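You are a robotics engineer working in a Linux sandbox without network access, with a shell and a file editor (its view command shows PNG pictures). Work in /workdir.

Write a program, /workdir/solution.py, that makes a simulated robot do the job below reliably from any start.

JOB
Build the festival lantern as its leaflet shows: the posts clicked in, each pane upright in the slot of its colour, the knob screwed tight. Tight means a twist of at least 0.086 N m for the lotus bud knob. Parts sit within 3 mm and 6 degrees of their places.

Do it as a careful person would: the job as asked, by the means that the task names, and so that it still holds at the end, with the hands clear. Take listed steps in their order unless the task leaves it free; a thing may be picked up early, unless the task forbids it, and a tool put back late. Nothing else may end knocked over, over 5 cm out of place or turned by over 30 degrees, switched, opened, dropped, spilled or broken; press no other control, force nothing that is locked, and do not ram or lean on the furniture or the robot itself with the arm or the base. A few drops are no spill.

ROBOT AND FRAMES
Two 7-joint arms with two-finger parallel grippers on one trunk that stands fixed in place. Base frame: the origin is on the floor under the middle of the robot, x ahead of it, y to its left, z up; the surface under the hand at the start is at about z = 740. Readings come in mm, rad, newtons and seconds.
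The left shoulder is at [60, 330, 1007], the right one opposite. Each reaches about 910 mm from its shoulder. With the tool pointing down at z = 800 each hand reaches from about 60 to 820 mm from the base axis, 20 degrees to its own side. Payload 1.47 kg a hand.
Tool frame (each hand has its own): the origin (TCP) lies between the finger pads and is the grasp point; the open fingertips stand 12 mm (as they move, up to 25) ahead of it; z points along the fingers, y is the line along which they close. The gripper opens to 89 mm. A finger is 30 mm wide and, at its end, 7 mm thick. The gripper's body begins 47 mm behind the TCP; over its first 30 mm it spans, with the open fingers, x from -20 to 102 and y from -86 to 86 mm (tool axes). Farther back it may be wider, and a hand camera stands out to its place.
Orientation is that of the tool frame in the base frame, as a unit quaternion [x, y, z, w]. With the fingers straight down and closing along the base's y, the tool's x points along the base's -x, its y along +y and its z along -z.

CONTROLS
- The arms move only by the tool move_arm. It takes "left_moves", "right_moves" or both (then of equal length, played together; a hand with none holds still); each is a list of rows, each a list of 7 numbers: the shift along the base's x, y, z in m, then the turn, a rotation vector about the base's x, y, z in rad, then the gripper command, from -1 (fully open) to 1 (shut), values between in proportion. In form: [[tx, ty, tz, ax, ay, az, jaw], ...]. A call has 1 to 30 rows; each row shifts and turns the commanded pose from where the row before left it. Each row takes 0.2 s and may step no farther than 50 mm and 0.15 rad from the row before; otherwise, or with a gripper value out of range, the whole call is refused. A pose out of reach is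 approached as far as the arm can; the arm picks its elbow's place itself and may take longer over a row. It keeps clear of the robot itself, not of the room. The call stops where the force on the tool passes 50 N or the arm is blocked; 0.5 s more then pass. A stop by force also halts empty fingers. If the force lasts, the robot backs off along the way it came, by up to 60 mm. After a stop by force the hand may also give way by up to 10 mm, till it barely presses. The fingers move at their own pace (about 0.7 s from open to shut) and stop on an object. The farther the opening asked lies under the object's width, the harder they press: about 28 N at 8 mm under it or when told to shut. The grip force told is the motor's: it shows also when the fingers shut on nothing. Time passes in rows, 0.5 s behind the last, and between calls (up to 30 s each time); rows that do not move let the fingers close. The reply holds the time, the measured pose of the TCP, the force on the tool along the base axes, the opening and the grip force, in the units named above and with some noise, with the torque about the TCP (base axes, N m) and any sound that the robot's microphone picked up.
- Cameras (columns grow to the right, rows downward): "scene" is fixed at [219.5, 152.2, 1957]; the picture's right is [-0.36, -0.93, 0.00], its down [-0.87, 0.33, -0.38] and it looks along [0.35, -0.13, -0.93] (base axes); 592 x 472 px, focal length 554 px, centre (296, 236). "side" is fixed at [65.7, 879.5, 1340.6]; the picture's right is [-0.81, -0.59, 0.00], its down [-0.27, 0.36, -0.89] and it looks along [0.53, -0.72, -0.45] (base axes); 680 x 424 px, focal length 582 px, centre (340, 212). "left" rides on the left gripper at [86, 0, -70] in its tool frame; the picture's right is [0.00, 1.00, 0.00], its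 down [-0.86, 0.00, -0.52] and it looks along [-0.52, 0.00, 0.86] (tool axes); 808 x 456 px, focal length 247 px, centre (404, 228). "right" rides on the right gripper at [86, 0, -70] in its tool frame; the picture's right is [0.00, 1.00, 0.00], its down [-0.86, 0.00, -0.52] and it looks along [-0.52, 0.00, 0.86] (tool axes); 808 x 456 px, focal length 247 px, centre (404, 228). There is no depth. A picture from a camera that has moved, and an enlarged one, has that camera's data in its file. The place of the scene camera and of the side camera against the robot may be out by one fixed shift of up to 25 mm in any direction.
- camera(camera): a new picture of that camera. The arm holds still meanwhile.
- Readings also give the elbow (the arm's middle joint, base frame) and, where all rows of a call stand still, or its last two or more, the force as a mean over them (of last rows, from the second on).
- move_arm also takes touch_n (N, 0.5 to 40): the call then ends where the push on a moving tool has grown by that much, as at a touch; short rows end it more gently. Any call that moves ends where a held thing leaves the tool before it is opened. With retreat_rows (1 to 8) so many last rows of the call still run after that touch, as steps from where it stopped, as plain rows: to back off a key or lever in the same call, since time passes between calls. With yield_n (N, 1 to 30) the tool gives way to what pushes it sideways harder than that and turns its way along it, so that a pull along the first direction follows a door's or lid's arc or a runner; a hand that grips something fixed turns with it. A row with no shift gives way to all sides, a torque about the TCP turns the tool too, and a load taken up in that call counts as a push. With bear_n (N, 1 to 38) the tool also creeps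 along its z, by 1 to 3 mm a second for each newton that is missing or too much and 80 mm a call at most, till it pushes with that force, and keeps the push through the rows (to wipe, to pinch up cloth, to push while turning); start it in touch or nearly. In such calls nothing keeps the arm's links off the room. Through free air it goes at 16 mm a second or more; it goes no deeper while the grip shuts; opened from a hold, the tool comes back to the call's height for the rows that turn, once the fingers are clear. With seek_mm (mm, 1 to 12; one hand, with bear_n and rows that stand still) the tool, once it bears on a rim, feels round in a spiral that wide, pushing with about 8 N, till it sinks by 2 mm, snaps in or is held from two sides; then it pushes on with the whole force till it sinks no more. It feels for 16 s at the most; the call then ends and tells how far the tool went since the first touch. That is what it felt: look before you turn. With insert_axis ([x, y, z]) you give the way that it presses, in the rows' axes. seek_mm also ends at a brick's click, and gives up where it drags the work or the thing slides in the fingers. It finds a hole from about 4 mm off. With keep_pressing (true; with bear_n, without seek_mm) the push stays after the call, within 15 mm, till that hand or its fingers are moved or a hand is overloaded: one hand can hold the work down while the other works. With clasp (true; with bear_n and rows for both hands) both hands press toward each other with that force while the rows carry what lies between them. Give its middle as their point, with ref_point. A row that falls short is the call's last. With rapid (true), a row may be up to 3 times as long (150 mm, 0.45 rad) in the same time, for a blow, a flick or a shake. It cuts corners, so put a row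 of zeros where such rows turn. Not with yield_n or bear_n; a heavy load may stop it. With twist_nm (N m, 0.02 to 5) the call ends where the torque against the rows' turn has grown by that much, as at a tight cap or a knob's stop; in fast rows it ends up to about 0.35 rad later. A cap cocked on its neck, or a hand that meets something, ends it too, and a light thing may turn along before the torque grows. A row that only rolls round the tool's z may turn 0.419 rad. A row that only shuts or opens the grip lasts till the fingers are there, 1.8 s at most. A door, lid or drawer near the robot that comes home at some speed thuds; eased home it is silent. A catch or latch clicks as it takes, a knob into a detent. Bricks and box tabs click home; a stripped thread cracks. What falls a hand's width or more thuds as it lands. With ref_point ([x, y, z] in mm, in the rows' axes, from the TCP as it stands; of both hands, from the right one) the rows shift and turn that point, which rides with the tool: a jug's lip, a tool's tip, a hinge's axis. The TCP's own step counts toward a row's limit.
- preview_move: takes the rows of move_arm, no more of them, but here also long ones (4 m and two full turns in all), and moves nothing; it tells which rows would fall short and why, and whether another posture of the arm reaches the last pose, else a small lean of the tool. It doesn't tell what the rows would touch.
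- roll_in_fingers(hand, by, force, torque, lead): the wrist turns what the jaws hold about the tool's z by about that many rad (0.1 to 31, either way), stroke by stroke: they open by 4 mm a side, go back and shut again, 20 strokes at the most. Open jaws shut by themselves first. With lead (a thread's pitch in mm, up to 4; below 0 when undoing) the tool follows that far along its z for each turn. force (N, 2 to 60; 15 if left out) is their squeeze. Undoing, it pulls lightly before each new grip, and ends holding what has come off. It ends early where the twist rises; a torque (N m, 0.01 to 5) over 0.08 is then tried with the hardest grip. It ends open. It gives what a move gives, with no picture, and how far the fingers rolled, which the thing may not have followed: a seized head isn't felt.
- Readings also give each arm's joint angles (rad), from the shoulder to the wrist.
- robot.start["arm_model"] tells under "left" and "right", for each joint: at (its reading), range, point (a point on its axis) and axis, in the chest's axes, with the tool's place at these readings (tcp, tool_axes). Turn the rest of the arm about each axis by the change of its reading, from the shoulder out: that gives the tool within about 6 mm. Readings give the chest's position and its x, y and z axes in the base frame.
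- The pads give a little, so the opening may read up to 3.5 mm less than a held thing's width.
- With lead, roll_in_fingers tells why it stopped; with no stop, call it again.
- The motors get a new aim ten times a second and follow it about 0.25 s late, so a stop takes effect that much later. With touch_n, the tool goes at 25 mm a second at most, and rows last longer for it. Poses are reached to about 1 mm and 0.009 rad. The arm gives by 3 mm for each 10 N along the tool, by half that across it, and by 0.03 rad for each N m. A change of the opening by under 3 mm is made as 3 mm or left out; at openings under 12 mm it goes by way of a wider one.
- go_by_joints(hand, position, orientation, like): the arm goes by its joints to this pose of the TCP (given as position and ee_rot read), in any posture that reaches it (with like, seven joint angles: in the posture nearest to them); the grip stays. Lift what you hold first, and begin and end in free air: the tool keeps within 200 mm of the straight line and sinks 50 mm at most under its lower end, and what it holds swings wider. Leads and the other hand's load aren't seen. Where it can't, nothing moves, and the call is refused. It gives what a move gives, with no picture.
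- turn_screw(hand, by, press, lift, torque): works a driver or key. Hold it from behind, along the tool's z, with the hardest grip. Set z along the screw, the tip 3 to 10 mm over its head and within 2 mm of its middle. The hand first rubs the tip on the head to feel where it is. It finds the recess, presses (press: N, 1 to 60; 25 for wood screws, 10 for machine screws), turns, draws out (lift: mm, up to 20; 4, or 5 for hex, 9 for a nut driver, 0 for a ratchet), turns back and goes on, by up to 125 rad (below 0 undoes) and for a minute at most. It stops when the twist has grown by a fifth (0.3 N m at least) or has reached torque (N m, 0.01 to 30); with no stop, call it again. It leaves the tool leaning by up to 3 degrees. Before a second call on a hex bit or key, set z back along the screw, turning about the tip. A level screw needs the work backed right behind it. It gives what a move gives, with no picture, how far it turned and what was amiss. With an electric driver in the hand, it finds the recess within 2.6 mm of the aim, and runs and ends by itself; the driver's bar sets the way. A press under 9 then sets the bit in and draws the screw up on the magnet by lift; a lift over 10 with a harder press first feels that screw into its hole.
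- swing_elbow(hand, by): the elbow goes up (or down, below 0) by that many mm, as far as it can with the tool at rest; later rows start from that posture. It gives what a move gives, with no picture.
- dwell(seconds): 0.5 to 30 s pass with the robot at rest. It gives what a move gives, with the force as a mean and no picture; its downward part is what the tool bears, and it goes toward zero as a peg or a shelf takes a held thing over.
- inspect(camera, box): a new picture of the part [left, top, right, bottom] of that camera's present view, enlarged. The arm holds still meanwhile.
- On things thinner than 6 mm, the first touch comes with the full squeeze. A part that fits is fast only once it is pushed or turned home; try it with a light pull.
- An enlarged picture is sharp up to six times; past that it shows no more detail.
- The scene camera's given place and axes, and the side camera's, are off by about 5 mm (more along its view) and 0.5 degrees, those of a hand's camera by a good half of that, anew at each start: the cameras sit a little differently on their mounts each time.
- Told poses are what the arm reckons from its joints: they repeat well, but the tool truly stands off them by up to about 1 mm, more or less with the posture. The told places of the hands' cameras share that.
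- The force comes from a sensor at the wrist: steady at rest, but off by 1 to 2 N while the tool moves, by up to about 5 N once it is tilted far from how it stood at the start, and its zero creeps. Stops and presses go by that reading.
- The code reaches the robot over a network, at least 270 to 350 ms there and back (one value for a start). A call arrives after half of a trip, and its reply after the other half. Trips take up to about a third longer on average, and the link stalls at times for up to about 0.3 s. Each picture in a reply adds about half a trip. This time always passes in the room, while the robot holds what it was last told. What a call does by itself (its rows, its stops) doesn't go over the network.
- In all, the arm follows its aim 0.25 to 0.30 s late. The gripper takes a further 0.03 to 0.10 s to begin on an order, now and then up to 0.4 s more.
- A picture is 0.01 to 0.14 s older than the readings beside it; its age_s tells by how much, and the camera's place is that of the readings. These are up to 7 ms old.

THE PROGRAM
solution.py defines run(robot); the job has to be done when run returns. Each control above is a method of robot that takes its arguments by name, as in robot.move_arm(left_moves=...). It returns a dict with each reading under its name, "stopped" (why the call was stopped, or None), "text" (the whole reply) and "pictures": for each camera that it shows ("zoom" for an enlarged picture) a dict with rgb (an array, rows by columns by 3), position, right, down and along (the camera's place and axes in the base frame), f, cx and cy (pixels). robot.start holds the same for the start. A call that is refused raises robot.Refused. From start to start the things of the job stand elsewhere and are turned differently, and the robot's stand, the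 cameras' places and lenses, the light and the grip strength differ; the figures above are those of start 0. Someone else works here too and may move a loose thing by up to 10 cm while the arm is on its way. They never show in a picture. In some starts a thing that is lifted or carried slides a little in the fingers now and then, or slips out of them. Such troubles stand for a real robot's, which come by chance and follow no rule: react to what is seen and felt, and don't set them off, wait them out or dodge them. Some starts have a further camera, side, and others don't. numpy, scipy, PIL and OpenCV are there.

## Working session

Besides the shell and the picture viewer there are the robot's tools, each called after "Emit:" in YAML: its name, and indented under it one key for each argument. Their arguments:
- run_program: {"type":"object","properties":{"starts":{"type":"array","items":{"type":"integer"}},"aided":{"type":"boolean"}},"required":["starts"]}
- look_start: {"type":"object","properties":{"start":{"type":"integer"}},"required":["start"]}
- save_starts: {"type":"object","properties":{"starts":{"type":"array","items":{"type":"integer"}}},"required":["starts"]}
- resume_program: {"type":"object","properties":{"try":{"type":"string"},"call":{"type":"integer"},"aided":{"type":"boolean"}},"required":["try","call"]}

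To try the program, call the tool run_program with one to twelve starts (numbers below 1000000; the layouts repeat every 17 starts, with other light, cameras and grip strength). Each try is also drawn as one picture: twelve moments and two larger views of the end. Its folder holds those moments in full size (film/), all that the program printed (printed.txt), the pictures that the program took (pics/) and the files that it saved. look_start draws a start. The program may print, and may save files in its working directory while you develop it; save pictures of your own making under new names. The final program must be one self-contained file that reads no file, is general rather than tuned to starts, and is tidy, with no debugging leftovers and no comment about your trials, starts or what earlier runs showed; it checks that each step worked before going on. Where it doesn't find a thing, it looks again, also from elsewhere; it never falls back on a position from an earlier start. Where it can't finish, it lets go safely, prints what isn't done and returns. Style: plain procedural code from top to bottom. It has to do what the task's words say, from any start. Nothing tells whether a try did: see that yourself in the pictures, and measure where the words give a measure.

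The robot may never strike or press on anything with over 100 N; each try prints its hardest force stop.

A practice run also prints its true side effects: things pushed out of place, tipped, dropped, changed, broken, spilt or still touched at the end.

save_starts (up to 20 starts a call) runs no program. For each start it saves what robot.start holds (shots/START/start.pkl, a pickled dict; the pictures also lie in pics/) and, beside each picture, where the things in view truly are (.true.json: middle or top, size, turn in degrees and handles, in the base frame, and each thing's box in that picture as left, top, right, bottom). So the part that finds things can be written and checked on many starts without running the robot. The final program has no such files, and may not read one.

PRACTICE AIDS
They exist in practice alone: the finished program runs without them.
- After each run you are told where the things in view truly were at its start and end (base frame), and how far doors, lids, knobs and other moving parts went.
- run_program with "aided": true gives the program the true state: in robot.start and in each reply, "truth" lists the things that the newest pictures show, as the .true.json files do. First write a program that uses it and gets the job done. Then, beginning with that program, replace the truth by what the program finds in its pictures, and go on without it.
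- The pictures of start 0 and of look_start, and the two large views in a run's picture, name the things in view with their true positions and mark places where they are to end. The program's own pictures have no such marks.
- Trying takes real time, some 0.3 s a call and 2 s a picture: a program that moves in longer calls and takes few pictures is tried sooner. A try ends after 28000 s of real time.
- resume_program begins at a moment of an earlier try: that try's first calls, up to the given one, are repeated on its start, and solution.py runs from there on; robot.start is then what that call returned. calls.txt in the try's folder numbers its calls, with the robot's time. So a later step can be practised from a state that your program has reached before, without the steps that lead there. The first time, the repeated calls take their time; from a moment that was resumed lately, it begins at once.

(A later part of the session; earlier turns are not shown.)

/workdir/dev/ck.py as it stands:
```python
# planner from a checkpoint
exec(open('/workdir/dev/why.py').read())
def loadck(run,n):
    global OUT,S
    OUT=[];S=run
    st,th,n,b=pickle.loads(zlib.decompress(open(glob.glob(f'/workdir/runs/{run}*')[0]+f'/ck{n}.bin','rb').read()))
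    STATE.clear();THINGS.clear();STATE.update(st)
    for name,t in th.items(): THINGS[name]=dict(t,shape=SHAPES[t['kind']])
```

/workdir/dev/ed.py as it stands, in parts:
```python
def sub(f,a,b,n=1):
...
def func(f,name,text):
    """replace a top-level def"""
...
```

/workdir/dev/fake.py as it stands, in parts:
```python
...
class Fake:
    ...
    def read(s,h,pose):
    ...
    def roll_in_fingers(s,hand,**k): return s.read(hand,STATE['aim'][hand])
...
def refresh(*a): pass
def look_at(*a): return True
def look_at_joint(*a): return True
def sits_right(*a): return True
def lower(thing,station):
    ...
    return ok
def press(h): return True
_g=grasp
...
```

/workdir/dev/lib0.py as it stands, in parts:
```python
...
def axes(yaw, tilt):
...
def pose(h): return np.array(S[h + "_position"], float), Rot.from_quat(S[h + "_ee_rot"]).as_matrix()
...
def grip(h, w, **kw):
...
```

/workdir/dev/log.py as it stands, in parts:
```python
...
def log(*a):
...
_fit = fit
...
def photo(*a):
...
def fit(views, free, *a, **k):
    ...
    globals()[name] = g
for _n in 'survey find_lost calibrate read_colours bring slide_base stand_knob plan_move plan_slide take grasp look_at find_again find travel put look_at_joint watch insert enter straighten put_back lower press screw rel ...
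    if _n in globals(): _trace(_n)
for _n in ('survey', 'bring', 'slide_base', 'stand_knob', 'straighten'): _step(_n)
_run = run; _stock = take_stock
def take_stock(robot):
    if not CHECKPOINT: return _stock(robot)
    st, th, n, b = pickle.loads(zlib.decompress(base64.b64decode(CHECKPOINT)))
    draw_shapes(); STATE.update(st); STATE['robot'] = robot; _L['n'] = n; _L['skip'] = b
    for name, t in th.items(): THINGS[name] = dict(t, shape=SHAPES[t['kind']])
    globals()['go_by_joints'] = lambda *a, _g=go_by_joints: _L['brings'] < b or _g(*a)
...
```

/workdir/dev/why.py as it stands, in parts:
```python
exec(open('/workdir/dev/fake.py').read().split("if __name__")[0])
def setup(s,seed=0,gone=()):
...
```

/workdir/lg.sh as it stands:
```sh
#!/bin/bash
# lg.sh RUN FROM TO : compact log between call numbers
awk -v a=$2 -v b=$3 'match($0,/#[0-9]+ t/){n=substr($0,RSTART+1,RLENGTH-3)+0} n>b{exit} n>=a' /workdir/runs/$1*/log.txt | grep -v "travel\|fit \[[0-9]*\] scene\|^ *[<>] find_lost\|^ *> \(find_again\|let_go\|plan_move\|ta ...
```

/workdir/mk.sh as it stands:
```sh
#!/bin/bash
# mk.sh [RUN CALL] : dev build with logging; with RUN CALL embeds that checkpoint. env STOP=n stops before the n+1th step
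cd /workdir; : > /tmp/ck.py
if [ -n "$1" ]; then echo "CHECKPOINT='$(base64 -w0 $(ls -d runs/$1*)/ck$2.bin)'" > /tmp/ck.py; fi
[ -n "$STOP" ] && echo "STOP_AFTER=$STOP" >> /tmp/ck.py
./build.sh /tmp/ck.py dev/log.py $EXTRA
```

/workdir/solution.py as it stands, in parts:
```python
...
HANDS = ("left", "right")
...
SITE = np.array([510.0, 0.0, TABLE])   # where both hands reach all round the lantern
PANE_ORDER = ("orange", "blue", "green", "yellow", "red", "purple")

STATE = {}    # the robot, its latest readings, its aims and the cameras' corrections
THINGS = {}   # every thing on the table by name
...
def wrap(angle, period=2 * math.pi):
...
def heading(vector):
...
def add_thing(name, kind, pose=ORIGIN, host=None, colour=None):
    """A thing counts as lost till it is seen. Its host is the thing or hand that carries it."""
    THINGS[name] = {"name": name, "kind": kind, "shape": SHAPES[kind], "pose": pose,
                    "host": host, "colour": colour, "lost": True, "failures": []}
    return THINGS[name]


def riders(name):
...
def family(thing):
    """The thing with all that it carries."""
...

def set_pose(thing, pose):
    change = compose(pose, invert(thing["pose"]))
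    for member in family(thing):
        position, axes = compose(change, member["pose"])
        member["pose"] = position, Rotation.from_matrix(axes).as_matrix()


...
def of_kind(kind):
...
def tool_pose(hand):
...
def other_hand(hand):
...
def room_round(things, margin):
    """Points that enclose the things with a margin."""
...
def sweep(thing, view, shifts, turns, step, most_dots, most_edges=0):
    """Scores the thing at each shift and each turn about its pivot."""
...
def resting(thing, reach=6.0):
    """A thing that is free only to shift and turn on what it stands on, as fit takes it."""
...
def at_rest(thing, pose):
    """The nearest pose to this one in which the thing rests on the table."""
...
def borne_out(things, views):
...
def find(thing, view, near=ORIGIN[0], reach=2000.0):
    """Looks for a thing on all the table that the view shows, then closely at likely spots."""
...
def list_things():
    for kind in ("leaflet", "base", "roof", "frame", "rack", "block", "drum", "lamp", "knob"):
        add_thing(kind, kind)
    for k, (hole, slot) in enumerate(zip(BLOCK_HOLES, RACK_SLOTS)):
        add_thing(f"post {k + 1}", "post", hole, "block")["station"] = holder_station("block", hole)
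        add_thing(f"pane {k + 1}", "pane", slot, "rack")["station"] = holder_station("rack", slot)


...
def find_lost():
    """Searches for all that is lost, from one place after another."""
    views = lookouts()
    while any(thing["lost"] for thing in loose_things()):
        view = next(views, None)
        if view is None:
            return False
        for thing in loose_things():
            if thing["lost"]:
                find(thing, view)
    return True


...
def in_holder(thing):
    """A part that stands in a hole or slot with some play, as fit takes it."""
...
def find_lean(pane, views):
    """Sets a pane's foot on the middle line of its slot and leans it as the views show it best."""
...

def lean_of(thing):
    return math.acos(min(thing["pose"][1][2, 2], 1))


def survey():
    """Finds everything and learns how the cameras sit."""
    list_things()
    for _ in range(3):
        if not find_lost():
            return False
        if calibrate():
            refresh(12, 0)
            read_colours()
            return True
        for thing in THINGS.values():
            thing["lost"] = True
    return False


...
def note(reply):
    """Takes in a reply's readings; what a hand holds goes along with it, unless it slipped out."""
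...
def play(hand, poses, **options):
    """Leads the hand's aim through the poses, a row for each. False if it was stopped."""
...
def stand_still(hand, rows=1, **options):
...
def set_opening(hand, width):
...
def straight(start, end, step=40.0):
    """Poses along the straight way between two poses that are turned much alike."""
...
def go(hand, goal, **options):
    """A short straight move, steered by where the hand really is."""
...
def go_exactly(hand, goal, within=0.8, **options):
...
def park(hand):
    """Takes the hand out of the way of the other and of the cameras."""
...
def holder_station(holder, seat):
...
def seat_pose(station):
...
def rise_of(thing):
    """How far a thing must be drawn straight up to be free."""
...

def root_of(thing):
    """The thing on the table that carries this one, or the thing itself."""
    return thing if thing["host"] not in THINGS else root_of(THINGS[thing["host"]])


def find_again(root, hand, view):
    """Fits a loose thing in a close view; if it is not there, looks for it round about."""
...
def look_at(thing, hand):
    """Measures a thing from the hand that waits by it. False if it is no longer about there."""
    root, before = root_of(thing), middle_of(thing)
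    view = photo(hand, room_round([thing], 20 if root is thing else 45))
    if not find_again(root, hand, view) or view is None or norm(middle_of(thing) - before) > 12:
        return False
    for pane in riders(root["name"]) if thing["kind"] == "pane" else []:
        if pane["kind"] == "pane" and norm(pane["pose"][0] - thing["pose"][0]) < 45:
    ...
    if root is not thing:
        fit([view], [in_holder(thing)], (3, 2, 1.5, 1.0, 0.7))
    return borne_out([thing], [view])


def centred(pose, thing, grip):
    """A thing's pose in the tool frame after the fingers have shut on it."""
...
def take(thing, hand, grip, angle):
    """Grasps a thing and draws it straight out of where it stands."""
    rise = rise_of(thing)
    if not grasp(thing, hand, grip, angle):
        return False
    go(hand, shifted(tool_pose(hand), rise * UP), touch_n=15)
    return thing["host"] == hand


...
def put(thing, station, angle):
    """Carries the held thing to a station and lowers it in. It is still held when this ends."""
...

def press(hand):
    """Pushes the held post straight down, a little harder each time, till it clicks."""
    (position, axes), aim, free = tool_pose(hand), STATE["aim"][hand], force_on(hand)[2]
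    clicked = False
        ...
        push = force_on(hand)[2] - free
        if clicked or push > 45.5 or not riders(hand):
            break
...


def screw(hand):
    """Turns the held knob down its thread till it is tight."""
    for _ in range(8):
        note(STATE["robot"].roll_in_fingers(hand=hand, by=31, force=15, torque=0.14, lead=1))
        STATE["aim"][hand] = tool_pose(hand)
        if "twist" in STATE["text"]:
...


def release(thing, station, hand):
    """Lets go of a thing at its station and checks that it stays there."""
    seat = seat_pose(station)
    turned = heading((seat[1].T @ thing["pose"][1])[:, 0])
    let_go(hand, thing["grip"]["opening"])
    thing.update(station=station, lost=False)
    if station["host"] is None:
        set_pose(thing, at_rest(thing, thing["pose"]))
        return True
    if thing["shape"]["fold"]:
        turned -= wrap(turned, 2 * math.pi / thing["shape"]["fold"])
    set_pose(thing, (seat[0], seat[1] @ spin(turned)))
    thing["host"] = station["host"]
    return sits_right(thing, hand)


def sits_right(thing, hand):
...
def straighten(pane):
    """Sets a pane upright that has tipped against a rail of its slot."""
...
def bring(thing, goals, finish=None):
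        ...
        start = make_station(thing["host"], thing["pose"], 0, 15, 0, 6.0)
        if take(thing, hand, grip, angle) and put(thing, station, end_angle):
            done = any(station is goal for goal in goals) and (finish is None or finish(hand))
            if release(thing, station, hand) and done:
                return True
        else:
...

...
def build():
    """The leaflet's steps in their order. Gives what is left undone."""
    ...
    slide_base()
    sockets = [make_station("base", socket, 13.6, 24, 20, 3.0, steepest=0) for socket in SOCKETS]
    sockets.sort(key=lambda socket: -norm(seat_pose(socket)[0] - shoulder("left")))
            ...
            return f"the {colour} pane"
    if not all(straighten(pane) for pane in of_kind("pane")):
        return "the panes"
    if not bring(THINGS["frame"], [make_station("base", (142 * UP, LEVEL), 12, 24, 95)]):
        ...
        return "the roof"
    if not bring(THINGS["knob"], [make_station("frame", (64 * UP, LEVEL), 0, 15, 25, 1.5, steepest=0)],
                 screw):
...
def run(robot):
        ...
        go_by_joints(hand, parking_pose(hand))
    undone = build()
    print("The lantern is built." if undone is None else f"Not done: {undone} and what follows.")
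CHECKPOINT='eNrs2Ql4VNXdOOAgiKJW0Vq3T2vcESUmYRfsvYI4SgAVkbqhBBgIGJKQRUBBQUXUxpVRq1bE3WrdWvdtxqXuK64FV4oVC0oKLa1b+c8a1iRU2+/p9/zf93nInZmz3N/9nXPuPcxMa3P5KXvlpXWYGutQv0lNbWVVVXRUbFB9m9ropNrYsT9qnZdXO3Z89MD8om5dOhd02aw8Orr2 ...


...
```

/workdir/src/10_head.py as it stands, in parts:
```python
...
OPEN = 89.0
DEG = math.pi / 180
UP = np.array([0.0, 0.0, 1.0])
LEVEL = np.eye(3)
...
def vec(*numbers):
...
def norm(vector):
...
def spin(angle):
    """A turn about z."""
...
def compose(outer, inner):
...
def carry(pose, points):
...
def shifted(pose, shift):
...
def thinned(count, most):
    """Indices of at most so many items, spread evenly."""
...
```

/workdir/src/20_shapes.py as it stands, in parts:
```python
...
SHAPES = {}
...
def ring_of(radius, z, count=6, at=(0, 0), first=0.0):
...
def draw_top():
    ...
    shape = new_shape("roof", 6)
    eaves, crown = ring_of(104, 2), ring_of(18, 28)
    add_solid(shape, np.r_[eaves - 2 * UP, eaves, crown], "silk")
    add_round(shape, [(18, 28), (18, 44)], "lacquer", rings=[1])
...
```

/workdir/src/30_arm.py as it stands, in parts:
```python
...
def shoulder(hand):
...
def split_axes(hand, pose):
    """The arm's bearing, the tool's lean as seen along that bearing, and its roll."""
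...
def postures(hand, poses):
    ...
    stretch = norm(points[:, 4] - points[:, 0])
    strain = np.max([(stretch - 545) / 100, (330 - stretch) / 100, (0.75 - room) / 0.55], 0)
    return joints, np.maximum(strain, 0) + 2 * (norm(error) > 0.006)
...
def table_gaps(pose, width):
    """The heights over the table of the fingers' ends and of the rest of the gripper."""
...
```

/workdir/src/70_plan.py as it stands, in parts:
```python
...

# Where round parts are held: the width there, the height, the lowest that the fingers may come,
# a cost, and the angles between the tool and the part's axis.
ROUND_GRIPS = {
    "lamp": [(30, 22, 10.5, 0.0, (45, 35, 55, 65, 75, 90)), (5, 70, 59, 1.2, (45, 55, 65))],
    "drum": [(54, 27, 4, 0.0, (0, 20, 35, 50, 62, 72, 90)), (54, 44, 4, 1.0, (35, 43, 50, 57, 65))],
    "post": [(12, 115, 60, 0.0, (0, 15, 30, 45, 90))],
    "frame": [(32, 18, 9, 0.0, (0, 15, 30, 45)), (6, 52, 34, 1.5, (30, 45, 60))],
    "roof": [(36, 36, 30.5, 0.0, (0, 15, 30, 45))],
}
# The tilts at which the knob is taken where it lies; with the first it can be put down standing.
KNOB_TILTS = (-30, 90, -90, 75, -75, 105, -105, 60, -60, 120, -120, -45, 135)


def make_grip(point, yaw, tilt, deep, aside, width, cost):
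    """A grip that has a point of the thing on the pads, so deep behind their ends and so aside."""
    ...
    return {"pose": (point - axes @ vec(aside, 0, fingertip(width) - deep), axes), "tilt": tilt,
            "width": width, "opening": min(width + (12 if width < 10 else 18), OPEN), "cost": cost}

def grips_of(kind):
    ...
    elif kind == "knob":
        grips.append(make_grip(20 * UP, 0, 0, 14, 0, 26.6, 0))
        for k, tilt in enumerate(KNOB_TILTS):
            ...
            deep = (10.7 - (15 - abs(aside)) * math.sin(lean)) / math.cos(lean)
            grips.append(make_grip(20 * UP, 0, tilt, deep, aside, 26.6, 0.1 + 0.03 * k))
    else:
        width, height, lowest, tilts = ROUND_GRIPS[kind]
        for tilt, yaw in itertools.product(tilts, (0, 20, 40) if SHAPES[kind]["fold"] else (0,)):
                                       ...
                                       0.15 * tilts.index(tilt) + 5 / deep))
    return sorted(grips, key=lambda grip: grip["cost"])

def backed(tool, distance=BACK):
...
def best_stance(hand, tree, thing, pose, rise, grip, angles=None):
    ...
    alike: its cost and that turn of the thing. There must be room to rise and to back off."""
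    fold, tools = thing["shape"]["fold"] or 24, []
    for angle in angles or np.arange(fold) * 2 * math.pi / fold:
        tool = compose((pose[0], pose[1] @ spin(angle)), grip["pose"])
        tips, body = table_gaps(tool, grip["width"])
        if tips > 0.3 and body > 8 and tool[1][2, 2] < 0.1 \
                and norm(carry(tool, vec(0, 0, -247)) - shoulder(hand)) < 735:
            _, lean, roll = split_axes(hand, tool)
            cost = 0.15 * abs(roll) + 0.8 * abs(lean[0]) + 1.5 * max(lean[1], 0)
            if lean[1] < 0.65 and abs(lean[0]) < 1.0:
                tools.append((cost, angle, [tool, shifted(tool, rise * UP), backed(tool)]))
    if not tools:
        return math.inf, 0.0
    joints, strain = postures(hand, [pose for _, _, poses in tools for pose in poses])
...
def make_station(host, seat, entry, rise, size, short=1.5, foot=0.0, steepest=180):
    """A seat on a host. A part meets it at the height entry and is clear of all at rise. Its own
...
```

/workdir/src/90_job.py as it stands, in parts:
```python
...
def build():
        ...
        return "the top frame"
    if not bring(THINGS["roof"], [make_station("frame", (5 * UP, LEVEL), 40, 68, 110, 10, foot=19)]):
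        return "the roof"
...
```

```bash
cd /workdir && cat > /tmp/e.py <<'E'
exec(open('/workdir/dev/ed.py').read())
s=open('/workdir/src/70_plan.py').read()
i=s.index("# Where round parts are held"); j=s.index('# The tilts at which the knob')
s=s[:i]+'''# Where round parts are held: the width there, the height, the lowest that the fingers may come,
# how deep the part may lie on the pads, a cost, and the angles between tool and part's axis.
ROUND_GRIPS = {
    "lamp": [(30, 22, 10.5, (22, 13), 0.0, (45, 35, 55, 65, 75, 90)),
             (5, 70, 59, (8,), 1.5, (45, 55, 65))],
    "drum": [(54, 27, 4, (22, 13), 0.0, (0, 20, 35, 50, 62, 72, 90)),
             (54, 46, 4, (7,), 1.0, (30, 35, 40, 50, 58, 65))],
    "post": [(12, 115, 60, (22,), 0.0, (0, 15, 30, 45, 90))],
    "frame": [(32, 18, 9, (22, 13), 0.0, (0, 15, 30, 45, 60))],
    "roof": [(36, 36, 30.5, (22, 13), 0.0, (0, 15, 30, 45, 60))],
}
'''+s[j:]
i=s.index("        width, height, lowest, tilts = ROUND_GRIPS[kind]"); j=s.index('    return sorted(grips')
s=s[:i]+'''        yaws = (0, 20, 40) if SHAPES[kind]["fold"] else (0,)
        for width, height, lowest, depths, cost, tilts in ROUND_GRIPS[kind]:
            for tilt, yaw, deep in itertools.product(tilts, yaws, depths):
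                if tilt < 40 and deep < depths[0]:
                    continue
                deep = min(deep, width / 2 - 1.5) if tilt == 90 else deep
                floor = lowest + deep * math.cos(tilt * DEG) + 15 * math.sin(tilt * DEG)
                grips.append(make_grip(max(height, floor) * UP, yaw, tilt, deep, 0, width,
                                       cost + 0.15 * tilts.index(tilt) + 5 / deep))
'''+s[j:]
s=s.replace('''"opening": min(width + (12 if width < 10 else 18), OPEN)''','''"opening": width + (12 if width < 10 else 15)''')
s=s.replace('''make_grip(20 * UP, 0, tilt, deep, aside, 26.6, 0.1 + 0.03 * k)''','''make_grip((22 if tilt == 60 else 20) * UP, 0, tilt, deep, aside, 26.6,
                                   0.1 + 0.03 * k)''')
s=s.replace("make_grip(20 * UP, 0, 0, 14, 0, 26.6, 0)","make_grip(20 * UP, 0, 0, 16, 0, 26.6, 0)")
open('/workdir/src/70_plan.py','w').write(s)
sub('70','''    fold, tools = thing["shape"]["fold"] or 24, []
    for angle in angles or np.arange(fold) * 2 * math.pi / fold:
        tool = compose((pose[0], pose[1] @ spin(angle)), grip["pose"])
        tips, body = table_gaps(tool, grip["width"])
        if tips > 0.3 and body > 8 and tool[1][2, 2] < 0.1 \\
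                and norm(carry(tool, vec(0, 0, -247)) - shoulder(hand)) < 735:
            _, lean, roll = split_axes(hand, tool)
            cost = 0.15 * abs(roll) + 0.8 * abs(lean[0]) + 1.5 * max(lean[1], 0)
            if lean[1] < 0.65 and abs(lean[0]) < 1.0:
                tools.append((cost, angle, [tool, shifted(tool, rise * UP), backed(tool)]))
    if not tools:
''','''    fold, near, tools = thing["shape"]["fold"] or 96, [], []
    for angle in angles or np.arange(fold) * 2 * math.pi / fold:
        tool = compose((pose[0], pose[1] @ spin(angle)), grip["pose"])
        if tool[1][2, 2] < 0.1 and norm(carry(tool, vec(0, 0, -247)) - shoulder(hand)) < 735:
            tips, body = table_gaps(tool, grip["width"])
            near += [(angle, tool)] * bool(tips > 1 and body > 8)
    for angle, tool in (near[k] for k in thinned(len(near), 30)):
        _, lean, roll = split_axes(hand, tool)
        cost = 0.15 * abs(roll) + 0.8 * abs(lean[0]) + 1.5 * max(lean[1], 0)
        if lean[1] < 0.65 and abs(lean[0]) < 1.0:
            tools.append((cost, angle, [tool, shifted(tool, rise * UP), backed(tool)]))
    if not tools:
''')
sub('30','(stretch - 545) / 100','(stretch - 546) / 100')
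sub('20','ring_of(104, 2), ring_of(18, 28)','ring_of(104, 3), ring_of(18, 29)')
sub('20','np.r_[eaves - 2 * UP, eaves, crown]','np.r_[eaves - 3 * UP, eaves, crown]')
sub('90','make_station("frame", (5 * UP, LEVEL), 40, 68, 110, 10, foot=19)','make_station("frame", (10 * UP, LEVEL), 32, 60, 110, 2.5, foot=22)')
E
python3 /tmp/e.py; timeout 500 python3 dev/fake.py '[2,7,11,12]' 0
```

```text
2 29s sim449 OK [527.  -4.] knobL60 lampL45 drumR30 poL0 poL0 poL0 poL0 poL0 poL0 paR0 paR0 paR0 paR15 paR0 paR0 frameL0 roofR0 knobR0
7 29s sim499 OK [510.   0.] knobR-30 lampL45 drumR50 baseR45 poL0 poL0 poL0 poL0 poL0 poL15 poL0 paR0 paR0 paR0 paR20e paR0 paR0 paR0 frameL0 roofR0 knobR0
11 27s sim511 OK [510.  -0.] knobL60 lampR45 drumL50 baseL45 poL0 poL0 poL0 poL0 poL0 poL0 paR0 paR0 paR0 paR20e paR0 paR0 paR0 frameL0 roofR45 knobR0
12 30s sim490 OK [510.   0.] knobL60 lampL45 drumR35 baseL45 poL0 poL0 poL0 poL0 poL0 poL0 paR0 paR0 paR0 paR20e paR0 paR0 paR15 frameL0 roofR0 knobR0
```

```bash
cd /workdir && cat > /tmp/e.py <<'E'
exec(open('/workdir/dev/ed.py').read())
sub('20','''"lost": True, "failures": []}''','''"lost": True, "failures": [], "stations": []}''')
sub('55','''        add_thing(f"post {k + 1}", "post", hole, "block")["station"] = holder_station("block", hole)
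        add_thing(f"pane {k + 1}", "pane", slot, "rack")["station"] = holder_station("rack", slot)
''','''        for kind, holder, seat in (("post", "block", hole), ("pane", "rack", slot)):
            thing = add_thing(f"{kind} {k + 1}", kind, seat, holder)
            thing["station"] = holder_station(holder, seat)
''')
sub('55','''            if thing["lost"]:
                find(thing, view)
    return True
''','''            if thing["lost"] and not find_seated(thing, view["camera"]):
                find(thing, view)
    return True


def fit_seated(thing, station, views):
    """Fits a thing that should be at a station, and what carries it. False if it is not there."""
    seat, fold = seat_pose(station), thing["shape"]["fold"]
    turned = heading((seat[1].T @ thing["pose"][1])[:, 0])
    turned -= wrap(turned, 2 * math.pi / fold) if fold else 0
    set_pose(thing, (seat[0], seat[1] @ spin(turned)))
    thing.update(host=None, station=station, lost=False)
    if thing["kind"] == "pane":
        find_lean(thing, views)
    fit(views, [resting(root_of(THINGS[station["host"]]), 2.0), in_holder(thing)])
    there = borne_out([thing], views)
    thing.update(host=station["host"] if there else None, lost=not there)
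    return there


def find_seated(thing, camera):
    """Looks for a lost thing at the stations that it was last carried from and to."""
    for station in thing["stations"]:
        if station["host"] and not THINGS[station["host"]]["lost"]:
            set_pose(thing, seat_pose(station))
            view = photo(camera, room_round([thing], 40))
            if view and fit_seated(thing, station, [view]):
                return True
    return False
''')
sub('55','''def lean_of(thing):''','''def look_over_panes():
    """Measures how the panes in the lantern lean."""
    base = THINGS["base"]
    for hand in HANDS:
        park(hand)
    view = photo("scene", room_round(family(base), 15))
    start = base["pose"]
    fit([view], [resting(base, 0.5)])
    for pane in of_kind("pane"):
        find_lean(pane, [view])
    set_pose(base, start)


def lean_of(thing):''')
func('80','root_of','')
sub('20','''def set_pose(''','''def root_of(thing):
    """The thing on the table that carries this one, or the thing itself."""
    return thing if thing["host"] not in THINGS else root_of(THINGS[thing["host"]])


def set_pose(''')
sub('80','''        fit([view], [in_holder(thing)], (3, 2, 1.5, 1.0, 0.7))
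    return borne_out([thing], [view])
''','''        fit([view], [in_holder(thing)], (3, 2, 1.5, 1.0, 0.7))
    if not borne_out([thing], [view]):
        thing.update(host=None, lost=True)
    return not thing["lost"]
''')
func('80','let_go','''
def steady(pane, hand):
    """Opens the fingers just a little and sways them, so that the pane ends leaning on neither."""
    set_opening(hand, 12.3)
    aim, (position, axes) = STATE["aim"][hand], tool_pose(hand)
    middle = np.clip((seat_pose(pane["station"])[0] - position) @ axes[:, 1], -1.5, 1.5)
    sways = middle + vec(1, 2, 2.5, 2.5, 1.3, 0, -1.3, -2.5, -2.5, -2.5, -1.3, 0, 0)
    play(hand, [shifted(aim, sway * axes[:, 1]) for sway in sways])


def let_go(hand, opening):
    """Opens the fingers and draws them back."""
    for thing in riders(hand):
        thing["host"] = None
    set_opening(hand, opening)
    return go(hand, backed(tool_pose(hand)))
''')
sub('80','''    go(hand, shifted(tool_pose(hand), rise * UP), touch_n=15)
    return thing["host"] == hand
''','''    start = STATE["aim"][hand]
    if not go(hand, shifted(tool_pose(hand), rise * UP), touch_n=6) and thing["host"] == hand:
        play(hand, straight(STATE["aim"][hand], start))
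        let_go(hand, grip["opening"])
        thing["host"] = host
    return thing["host"] == hand
''')
sub('80','''    rise = rise_of(thing)
''','''    rise, host = rise_of(thing), thing["host"]
''')
func('80','screw','''
def knob_gap(station):
    """How high the knob stands over its seat, as both hands see it. None if it is not there."""
    knob = THINGS["knob"]
    set_pose(knob, seat_pose(station))
    views = [view for view in (photo(hand, room_round([knob], 35)) for hand in HANDS) if view]
    fit(views, [resting(THINGS["base"], 2.0)])
    set_pose(knob, seat_pose(station))
    shifts = np.outer(np.arange(-1, 12, 0.5), UP)
    scores = sum(sweep(knob, view, shifts, [0 * UP], 1.0, 150, 250) for view in views)
    set_pose(knob, shifted(knob["pose"], shifts[scores.argmax()]))
    return shifts[scores.argmax(), 2] if borne_out([knob], views) else None


def screw(knob, station):
    """Turns the held knob down its thread till it is tight on the roof."""
    hand = knob["host"]
    by, over_knob = 20, shifted(tool_pose(hand), -knob["pose"][0])
    for _ in range(8):
        note(STATE["robot"].roll_in_fingers(hand=hand, by=by, force=15, torque=TWIST,
                                            lead=math.copysign(1, by)))
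        STATE["aim"][hand], STATE["opening"][hand] = tool_pose(hand), knob["grip"]["opening"]
        tight = by > 0 and "torque asked" in str(STATE["stopped"])
        stand_still(hand)
        gap = knob_gap(station)
        if gap is None or tight and gap < 2:
            return gap is not None
        by = -7 if tight else 20
        go_exactly(hand, shifted(over_knob, knob["pose"][0]), touch_n=5)
    return False
''')
sub('80','''def press(hand):
    """Pushes the held post straight down, a little harder each time, till it clicks."""
''','''def press(post, station):
    """Pushes the held post straight down, a little harder each time, till it clicks."""
    hand = post["host"]
''')
sub('80','push > 45.5 or not riders(hand)','push > 45.5 or post["host"] != hand')
func('80','release','''
def release(thing, station, hand):
    """Lets go of a thing at its station and checks with both cameras that it sits right."""
    thing.update(host=None, station=station, lost=False)
    if thing["grip"]["width"] < 8 and thing["kind"] == "pane":
        steady(thing, hand)
    let_go(hand, thing["grip"]["opening"])
    if station["host"] is None:
        set_pose(thing, at_rest(thing, thing["pose"]))
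        return look_at(thing, hand)
    views = [view for view in (photo(camera, room_round([thing], 45))
                               for camera in (hand, other_hand(hand))) if view]
    return (fit_seated(thing, station, views)
            and norm(thing["pose"][0] - seat_pose(station)[0]) < 2.5
            and (thing["kind"] == "pane" or lean_of(thing) < 4.5 * DEG))
''')
func('80','sits_right','')
sub('10','''PANE_ORDER =''','''TWIST = 0.13   # N m; safely over the 0.086 that counts as tight
PANE_ORDER =''')
sub('90','for _ in range(3):\n        refresh()\n        hop','for _ in range(8):\n        refresh()\n        hop')
sub('90','''        if take(thing, hand, grip, angle) and put(thing, station, end_angle):
            done = any(station is goal for goal in goals) and (finish is None or finish(hand))
''','''        thing["stations"] = [thing["station"]] * bool(thing["host"]) + [station]
        if take(thing, hand, grip, angle) and put(thing, station, end_angle):
            done = any(station is goal for goal in goals) and (not finish or finish(thing, station))
''')
sub('90','13.6, 24, 20, 3.0, steepest=0','13.6, 145, 20, 3.0, steepest=0')
sub('90','''    if not all(straighten(pane) for pane in of_kind("pane")):
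''','''    look_over_panes()
    if not all(straighten(pane) for pane in of_kind("pane")):
''')
sub('90','''[make_station("frame", (64 * UP, LEVEL), 0, 15, 25, 1.5, steepest=0)]''','''[make_station("roof", (44 * UP, LEVEL), 10, 25, 25, 7.7, steepest=0)]''')
sub('90','''    undone = build()
''','''    undone = build()
    for hand in HANDS:
        park(hand)
''')
f='/workdir/dev/log.py'
sub(f,"release sits_right let_go","release fit_seated find_seated let_go knob_gap look_over_panes")
sub(f,"for _n in ('survey', 'bring',","for _n in ('survey', 'look_over_panes', 'bring',")
sub(f,"THINGS[name] = dict(t, shape=SHAPES[t['kind']])","THINGS[name] = dict({'stations': []}, **t, shape=SHAPES[t['kind']])")
f='/workdir/dev/fake.py'
sub(f,"def sits_right(*a): return True","""def photo(*a): return None
def look_over_panes(): pass
def fit_seated(t,st,v):
    set_pose(t,(seat_pose(st)[0],t['pose'][1])); t['host']=st['host']; return True
def screw(*a): return True""")
sub(f,"def press(h)","def press(*a)")
E
python3 /tmp/e.py; cat > dev/x2.py <<'E'
def _lean(pane, hand, tag):
    v = photo(hand, room_round([pane], 10)); start = pane['pose']; foot, axes = seat_pose(pane['station'])
    find_lean(pane, [v]); _fit([v], [in_holder(pane)]); top = carry(pane['pose'], 118 * UP); y = tool_pose(hand)[1][:, 1]
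    log('LEAN', tag, f"top-tool {(top - tool_pose(hand)[0]) @ y:.1f} top-seat {(top - foot) @ y:.1f} foot-seat {(pane['pose'][0] - foot) @ y:.1f}"); set_pose(pane, start)
def steady(pane, hand):
    _lean(pane, hand, 'held')
    set_opening(hand, 12.3)
    _lean(pane, hand, 'open')
    aim, (position, axes) = STATE["aim"][hand], tool_pose(hand)
    middle = np.clip((seat_pose(pane["station"])[0] - position) @ axes[:, 1], -1.5, 1.5)
    sways = middle + vec(1, 2, 2.5, 2.5, 1.3, 0, -1.3, -2.5, -2.5, -2.5, -1.3, 0, 0)
    play(hand, [shifted(aim, sway * axes[:, 1]) for sway in sways])
    _lean(pane, hand, 'swayed')
E
timeout 300 python3 dev/fake.py '[0,10]' 0; EXTRA=dev/x2.py ./mk.sh; python3 -m pyflakes solution.py 2>&1 | head
```

```text
python3.13: No module named pyflakes
Traceback (most recent call last):
  File "/workdir/dev/fake.py", line 59, in <module>
    u=build(); print(S,f'{time.time()-t0:.0f}s sim{R.t:.0f}',u or 'OK',THINGS['base']['pose'][0][:2].round(),' '.join(OUT),flush=True)
  File "<string>", line 2093, in build
  File "<string>", line 2086, in stand_knob
  File "<string>", line 2040, in bring
KeyError: 'station'
```

```bash
cd /workdir && cat > /tmp/e.py <<'E'
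exec(open('/workdir/dev/ed.py').read())
sub('20','''"lost": True, "failures": [], "stations": []}''','''"lost": True, "failures": [],
                    "station": None, "stations": []}''')
E
python3 /tmp/e.py; timeout 300 python3 dev/fake.py '[0,10]' 0; EXTRA=dev/x2.py ./mk.sh
```

```text
0 28s sim523 OK [500. -10.] knobL60 lampL45 drumR50 baseL45 poL0 poL0 poL0 poL0 poL0 poL0 paR0 paR0 paR0 paR20e paR0 paR0 paR20e paR0 frameL0 roofR0 knobR0
10 29s sim561 OK [450.   0.] knobL90 knobL60 lampR35 drumL35 baseR-45 poL0 poL0 poL0 poL0 poL0 poL0 paR0 paR0 paR0 paR0 paR0 paR0 frameL0 roofR0 knobL0
```

Emit:
run_program:
  starts: [0,12]

```text
start 0: the program ran to its end; ended at 825 s after 492 calls; force stops 0; side effects: none; picture: runs/015_start0/film.png
truly, at the start (base frame, mm): lantern base middle [665.0, -49.0, 756.0], turned -99.0 degrees; lantern lamp middle [495.0, -113.0, 790.0], turned -7.0 degrees; shadow drum middle [849.0, -13.0, 768.0], turned -159.0 degrees; carp pane middle [695.0, -237.0, 805.0], turned -85.0 degrees; star pane middle [800.0, -228.0, 805.0], turned -85.0 degrees; lotus pane middle [626.0, -243.0, 805.0], turned -85.0 degrees; moon pane middle [730.0, -234.0, 805.0], turned -85.0 degrees; hare pane middle [661.0, -240.0, 805.0], turned -85.0 degrees; drum pane middle [765.0, -231.0, 805.0], turned -85.0 degrees; top frame middle [579.0, 365.0, 772.0], turned 167.0 degrees; lantern roof middle [574.0, -524.0, 762.0], turned 31.0 degrees; lantern post middle [598.0, 175.0, 813.0], turned -79.0 degrees; lantern post middle [638.0, 183.0, 813.0], turned -79.0 degrees; lantern post middle [677.0, 191.0, 813.0], turned -79.0 degrees; lantern post middle [606.0, 136.0, 813.0], turned -79.0 degrees; lantern post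 middle [646.0, 144.0, 813.0], turned -79.0 degrees
truly, at the end (base frame, mm): lantern base middle [508.0, -17.0, 756.0], turned -100.0 degrees; lantern lamp middle [508.0, -17.0, 808.0], turned -17.0 degrees; shadow drum middle [508.0, -17.0, 822.0], turned 175.0 degrees; carp pane middle [695.0, -237.0, 805.0], turned -85.0 degrees; star pane middle [800.0, -228.0, 805.0], turned -85.0 degrees; lotus pane middle [626.0, -243.0, 805.0], turned -85.0 degrees; moon pane middle [730.0, -234.0, 805.0], turned -85.0 degrees; hare pane middle [661.0, -240.0, 805.0], turned -85.0 degrees; drum pane middle [765.0, -231.0, 805.0], turned -85.0 degrees; top frame middle [579.0, 365.0, 772.0], turned 167.0 degrees; lantern roof middle [574.0, -524.0, 762.0], turned 31.0 degrees; lantern post middle [597.0, 173.0, 813.0], turned -88.0 degrees; lantern post middle [637.0, 182.0, 813.0], turned -78.0 degrees; lantern post middle [676.0, 191.0, 813.0], turned -78.0 degrees; lantern post middle [606.0, 134.0, 813.0], turned -78.0 degrees; lantern post middle [645.0, 143.0, 813.0], turned -78.0 degrees
survey ok #2-38 78s; stand_knob ok #38-82 95s;  lamp ok #82-117 51s;  drum ok #117-160 71s; slide_base ok #160-178 36s;  post 2 FAILED #178-490 475s; Not done: the posts and what follows.
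cpu 88s calls 492 time 824

start 12: the program ran to its end; ended at 203 s after 95 calls; force stops 0; side effects: none; picture: runs/015_start12/film.png
truly, at the start (base frame, mm): lantern base middle [637.0, -18.0, 756.0], turned -85.0 degrees; lantern lamp middle [788.0, 111.0, 790.0], turned -19.0 degrees; shadow drum middle [886.0, -172.0, 768.0], turned -4.0 degrees; carp pane middle [686.0, -206.0, 805.0], turned -102.0 degrees; star pane middle [789.0, -228.0, 805.0], turned -102.0 degrees; lotus pane middle [618.0, -191.0, 805.0], turned -102.0 degrees; moon pane middle [720.0, -213.0, 805.0], turned -102.0 degrees; hare pane middle [652.0, -198.0, 805.0], turned -102.0 degrees; drum pane middle [754.0, -220.0, 805.0], turned -102.0 degrees; top frame middle [677.0, 385.0, 772.0], turned -136.0 degrees; lantern roof middle [590.0, -405.0, 762.0], turned 76.0 degrees; lantern post middle [610.0, 206.0, 813.0], turned -93.0 degrees; lantern post middle [650.0, 204.0, 813.0], turned -93.0 degrees; lantern post middle [690.0, 202.0, 813.0], turned -93.0 degrees; lantern post middle [609.0, 166.0, 813.0], turned -93.0 degrees; lantern post middle [649.0, 164.0, 813.0], turned -93.0 degrees
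truly, at the end (base frame, mm): lantern base middle [637.0, -18.0, 756.0], turned -85.0 degrees; lantern lamp middle [638.0, -18.0, 808.0], turned -77.0 degrees; shadow drum middle [886.0, -172.0, 768.0], turned -4.0 degrees; carp pane middle [686.0, -206.0, 805.0], turned -102.0 degrees; star pane middle [789.0, -228.0, 805.0], turned -102.0 degrees; lotus pane middle [618.0, -191.0, 805.0], turned -102.0 degrees; moon pane middle [720.0, -213.0, 805.0], turned -102.0 degrees; hare pane middle [652.0, -198.0, 805.0], turned -102.0 degrees; drum pane middle [754.0, -220.0, 805.0], turned -102.0 degrees; top frame middle [677.0, 385.0, 772.0], turned -136.0 degrees; lantern roof middle [590.0, -405.0, 762.0], turned 76.0 degrees; lantern post middle [610.0, 206.0, 813.0], turned -93.0 degrees; lantern post middle [650.0, 204.0, 813.0], turned -93.0 degrees; lantern post middle [690.0, 202.0, 813.0], turned -93.0 degrees; lantern post middle [609.0, 166.0, 813.0], turned -93.0 degrees; lantern post middle [649.0, 164.0, 813.0], turned -93.0 degrees
survey ok #2-42 83s; stand_knob ok #42-58 39s;  lamp ok #58-91 58s;  drum FAILED #91-92 0s; Not done: the shadow drum and what follows.
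cpu 35s calls 95 time 202
```

```bash
cd /workdir; W=150 ./lg.sh 015_start0 178 232 | sed 's/ T \[[^]]*\]//'
```

```text
#180 t350 l16 [597.9 174.6 928.5] F [0.1 0.2 -0.3] w 26.9 0.1 
fit [113] left block [643.3 163.2 741.1] yaw 12.0 z [-0. -0.] moved [0.1 -1.2 1.1] 1.0deg ev 0.74 0.33 103
fit [114] left post 2 [600.1 174.6 746.2] yaw 12.0 z [-0.5 0.2] moved [0. 0.1 0. ] 0.5deg ev 0.92 0.68 280
< look_at True 
#182 t352 l1 [598.1 174.4 924.8] F [0.2 -0.2 -0.2] w 26.9 0.0 
#183 t355 l2 T5 [599.1 175.9 863.5] F [0.3 0.3 -0.2] w 26.9 0.0 
#184 t356 l1 T5 [599.1 174.9 864. ] F [0.3 0.1 -0.3] w 26.9 0.1 
#185 t357 l1 [599.1 174.9 863.9] F [0.4 0.3 -0.4] w 12.1 19.8 
< grasp True 
#186 t359 l1 T6 [599. 174.8 892. ] F [0.1 0.6 -0.3] w 12.1 20.0 
< take True 
> put post 2 @base 5.37
#187 t363 l14 [565.4 -17.1 1040.4] F [-0.3 0.2 -0.8] w 12.1 19.7 left hand out of reach, approached as far as the arm can: row 10 (row 
#188 t364 l2 [565.3 -17. 1040.3] F [0.3 0.3 -0.5] w 12.1 19.9 left hand out of reach, approached as far as the arm can: row 1 (row 1: jo
#189 t365 l2 [564.7 -18.2 1039.3] F [0.1 0.5 -0.5] w 12.1 19.4 left hand out of reach, approached as far as the arm can: row 1 (row 1: j
#190 t366 l2 [564.4 -18.8 1039.2] F [-0.1 0.5 -0.6] w 12.1 19.8 left hand out of reach, approached as far as the arm can: row 1 (row 1:
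< put False 
> put_back post 2 @block
> put post 2 @block 0.00
#191 t371 l17 [586.7 324.2 945.4] F [0.1 0.5 -0.4] w 12.1 19.6 
#192 t372 l4 [600.3 175. 892.3] F [0.5 0.2 -0.3] w 12.1 20.0 
> watch right post 2 @block
#193 t378 r21 [431. 15.8 930. ] F [0. 0. 0.5] w 88.9 0.1 
#194 t379 r1 [431.7 17.8 930.1] F [0.1 -0.1 0.3] w 88.9 0.0 
< watch True 
fit [115, 116, 117] left post 2 [599.3 174. 776.6] yaw 8.3 z [0.4 -0. ] moved [-0.4 -0.4 1.6] 0.6deg ev 0.92 0.56 566
fit [115, 116, 117] left block [642.7 163.4 741.5] yaw 11.7 z [0. -0.1] moved [-0.6 0.2 1.5] 0.3deg ev 0.81 0.42 382
< look_at_joint True 
> insert post 2 @block 6.22
#198 t382 l1 T5 [599.5 175.3 886. ] F [0.3 0.1 -0.6] w 12.1 20.1 
fit [118, 119] left post 2 [599.5 175.2 769.8] yaw 7.8 z [0.3 -0.5] moved [0.1 -0.2 -0.1] 0.1deg ev 0.89 0.62 405
fit [118, 119] left block [643. 163.5 741.7] yaw 11.8 z [0.1 -0.2] moved [0.3 0. 1.7] 0.2deg ev 0.95 0.39 284
< look_at_joint True 
> enter post 2 @block 6.22 [0. 0. 0.] [0.5 0.3 -0.4]
#201 t384 l1 [599.4 175.3 884.2] F [0.2 0.6 -0.5] w 12.1 20.4 
#202 t385 l1 [599.2 175. 881.8] F [0. 0.2 -0.5] w 12.1 19.6 
#203 t386 l1 [599.9 175.7 881.8] F [-0.3 0.1 -0.4] w 12.1 20.1 
#204 t387 l1 [599.9 175.7 881.8] F [0. 0.1 -0.6] w 12.1 20.3 
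#205 t388 l1 [599.4 176.5 881.5] F [0.1 0.3 -0.3] w 12.1 19.9 
#206 t389 l1 [599.1 175.1 879.8] F [0.4 0.4 -0.7] w 12.1 19.7 
#207 t390 l1 [599.5 175.1 878.6] F [0.1 0.1 -0.6] w 12.1 20.0 
#208 t392 l1 [599.1 175.8 877.4] F [0.3 0.5 -0.7] w 12.1 20.3 
#209 t393 l1 [599.6 175.4 876.3] F [0.3 0.5 -0.7] w 12.1 19.7 
< enter True 
> lower post 2 @block
#210 t395 l8 T3 [599.4 175. 862.5] F [0. 0.3 0.3] w 12.1 19.9 STOP8 the force on the tool changed 
< lower True 
< insert True 
< put True 
> release post 2 @block left
#211 t396 l1 [599.3 175. 862.5] F [0.1 0.3 -0.2] w 26.9 0.0 
#212 t398 l2 [598.7 175.4 927.9] F [0. 0.1 -0.5] w 26.9 0.1 
> fit_seated post 2 @block [view:left view:right]
fit [120, 121] left block [642.9 163.4 741.9] yaw 11.7 z [-0. -0.2] moved [-0.2 -0.1 0.2] 0.1deg ev 1.00 0.45 263
fit [120, 121] left post 2 [599.2 174.7 746.8] yaw 7.8 z [-0. -0.1] moved [-0.5 -0.1 -0. ] 0.1deg ev 0.95 0.59 557
< fit_seated True 
< release True 
< put_back True 
< plan_move [@base left grip0/12 5.56 5.37] 
> grasp post 2 left grip0/12 5.56
#216 t406 r21 [328.3 -570.8 1070.2] F [-0.4 0.1 0.4] w 88.9 0.1 
#217 t407 r1 [329.8 -570.2 1070.1] F [-0.3 -0.1 0.5] w 88.9 0.1 
#218 t408 l2 [599.5 175.1 929.5] F [-0.3 0.4 -0.4] w 26.9 0.1 
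fit [127] left block [642.7 163.4 741. ] yaw 11.9 z [0. -0.1] moved [-0.2 -0. 1. ] 0.1deg ev 0.98 0.34 101
fit [128] left post 2 [599. 174.9 745.8] yaw 7.9 z [-0.1 -0.1] moved [-0. 0.3 -0. ] 0.2deg ev 0.90 0.66 279
< look_at True 
#220 t410 l1 [598.5 175.4 924. ] F [0.4 0.3 -0.2] w 26.9 0.1 
#221 t414 l2 T5 [598.5 174.3 864.3] F [0.3 0.4 0.1] w 26.9 0.1 
#222 t415 l1 [598.4 174.1 864.4] F [0.2 0.3 -0.3] w 12.1 19.8 
< grasp True 
#223 t417 l1 T6 [598.3 174. 892.2] F [0.2 0.5 -0.8] w 12.1 20.1 
< take True 
> put post 2 @base 5.37
#224 t420 l14 [563.7 -18.8 1040.1] F [0.1 0.3 -0.2] w 12.1 20.7 left hand out of reach, approached as far as the arm can: row 11 (row 11
#225 t422 l2 [563.9 -18.6 1040.1] F [0.3 0.4 -0.5] w 12.1 19.7 left hand out of reach, approached as far as the arm can: row 1 (row 1: j
#226 t423 l2 [565. -19.5 1038.9] F [0.3 0.3 -0.3] w 12.1 19.9 left hand out of reach, approached as far as the arm can: row 1 (row 1: jo
#227 t424 l2 [564.5 -20.8 1038.9] F [0.3 0.2 -0.1] w 12.1 19.6 left hand out of reach, approached as far as the arm can: row 1 (row 1: j
< put False 
> put_back post 2 @block
> put post 2 @block 0.00
#228 t428 l16 [584.9 320.2 943.5] F [0.2 0.2 -0.3] w 12.1 20.2 
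#229 t430 l4 [599.2 174.6 893.2] F [0.2 0. -0.5] w 12.1 20.9 
> watch right post 2 @block
#230 t434 r14 [467.1 -117.7 929.7] F [-0.5 0.3 0.2] w 88.9 0.1 
#231 t435 r1 [469.5 -117.7 929.4] F [0. 0.3 -0.2] w 88.9 0.1 
< watch True 
fit [129, 130, 131] left post 2 [598.9 174.6 775.2] yaw 8.0 z [0.4 -0.3] moved [0.1 -0.2 0.7] 0.4deg ev 0.91 0.57 623
fit [129, 130, 131] left block [642.5 163.3 741.5] yaw 11.8 z [0. -0.1] moved [-0.2 -0.1 1.5] 0.1deg ev 0.89 0.40 396
< look_at_joint True 
> insert post 2 @block 6.22
```

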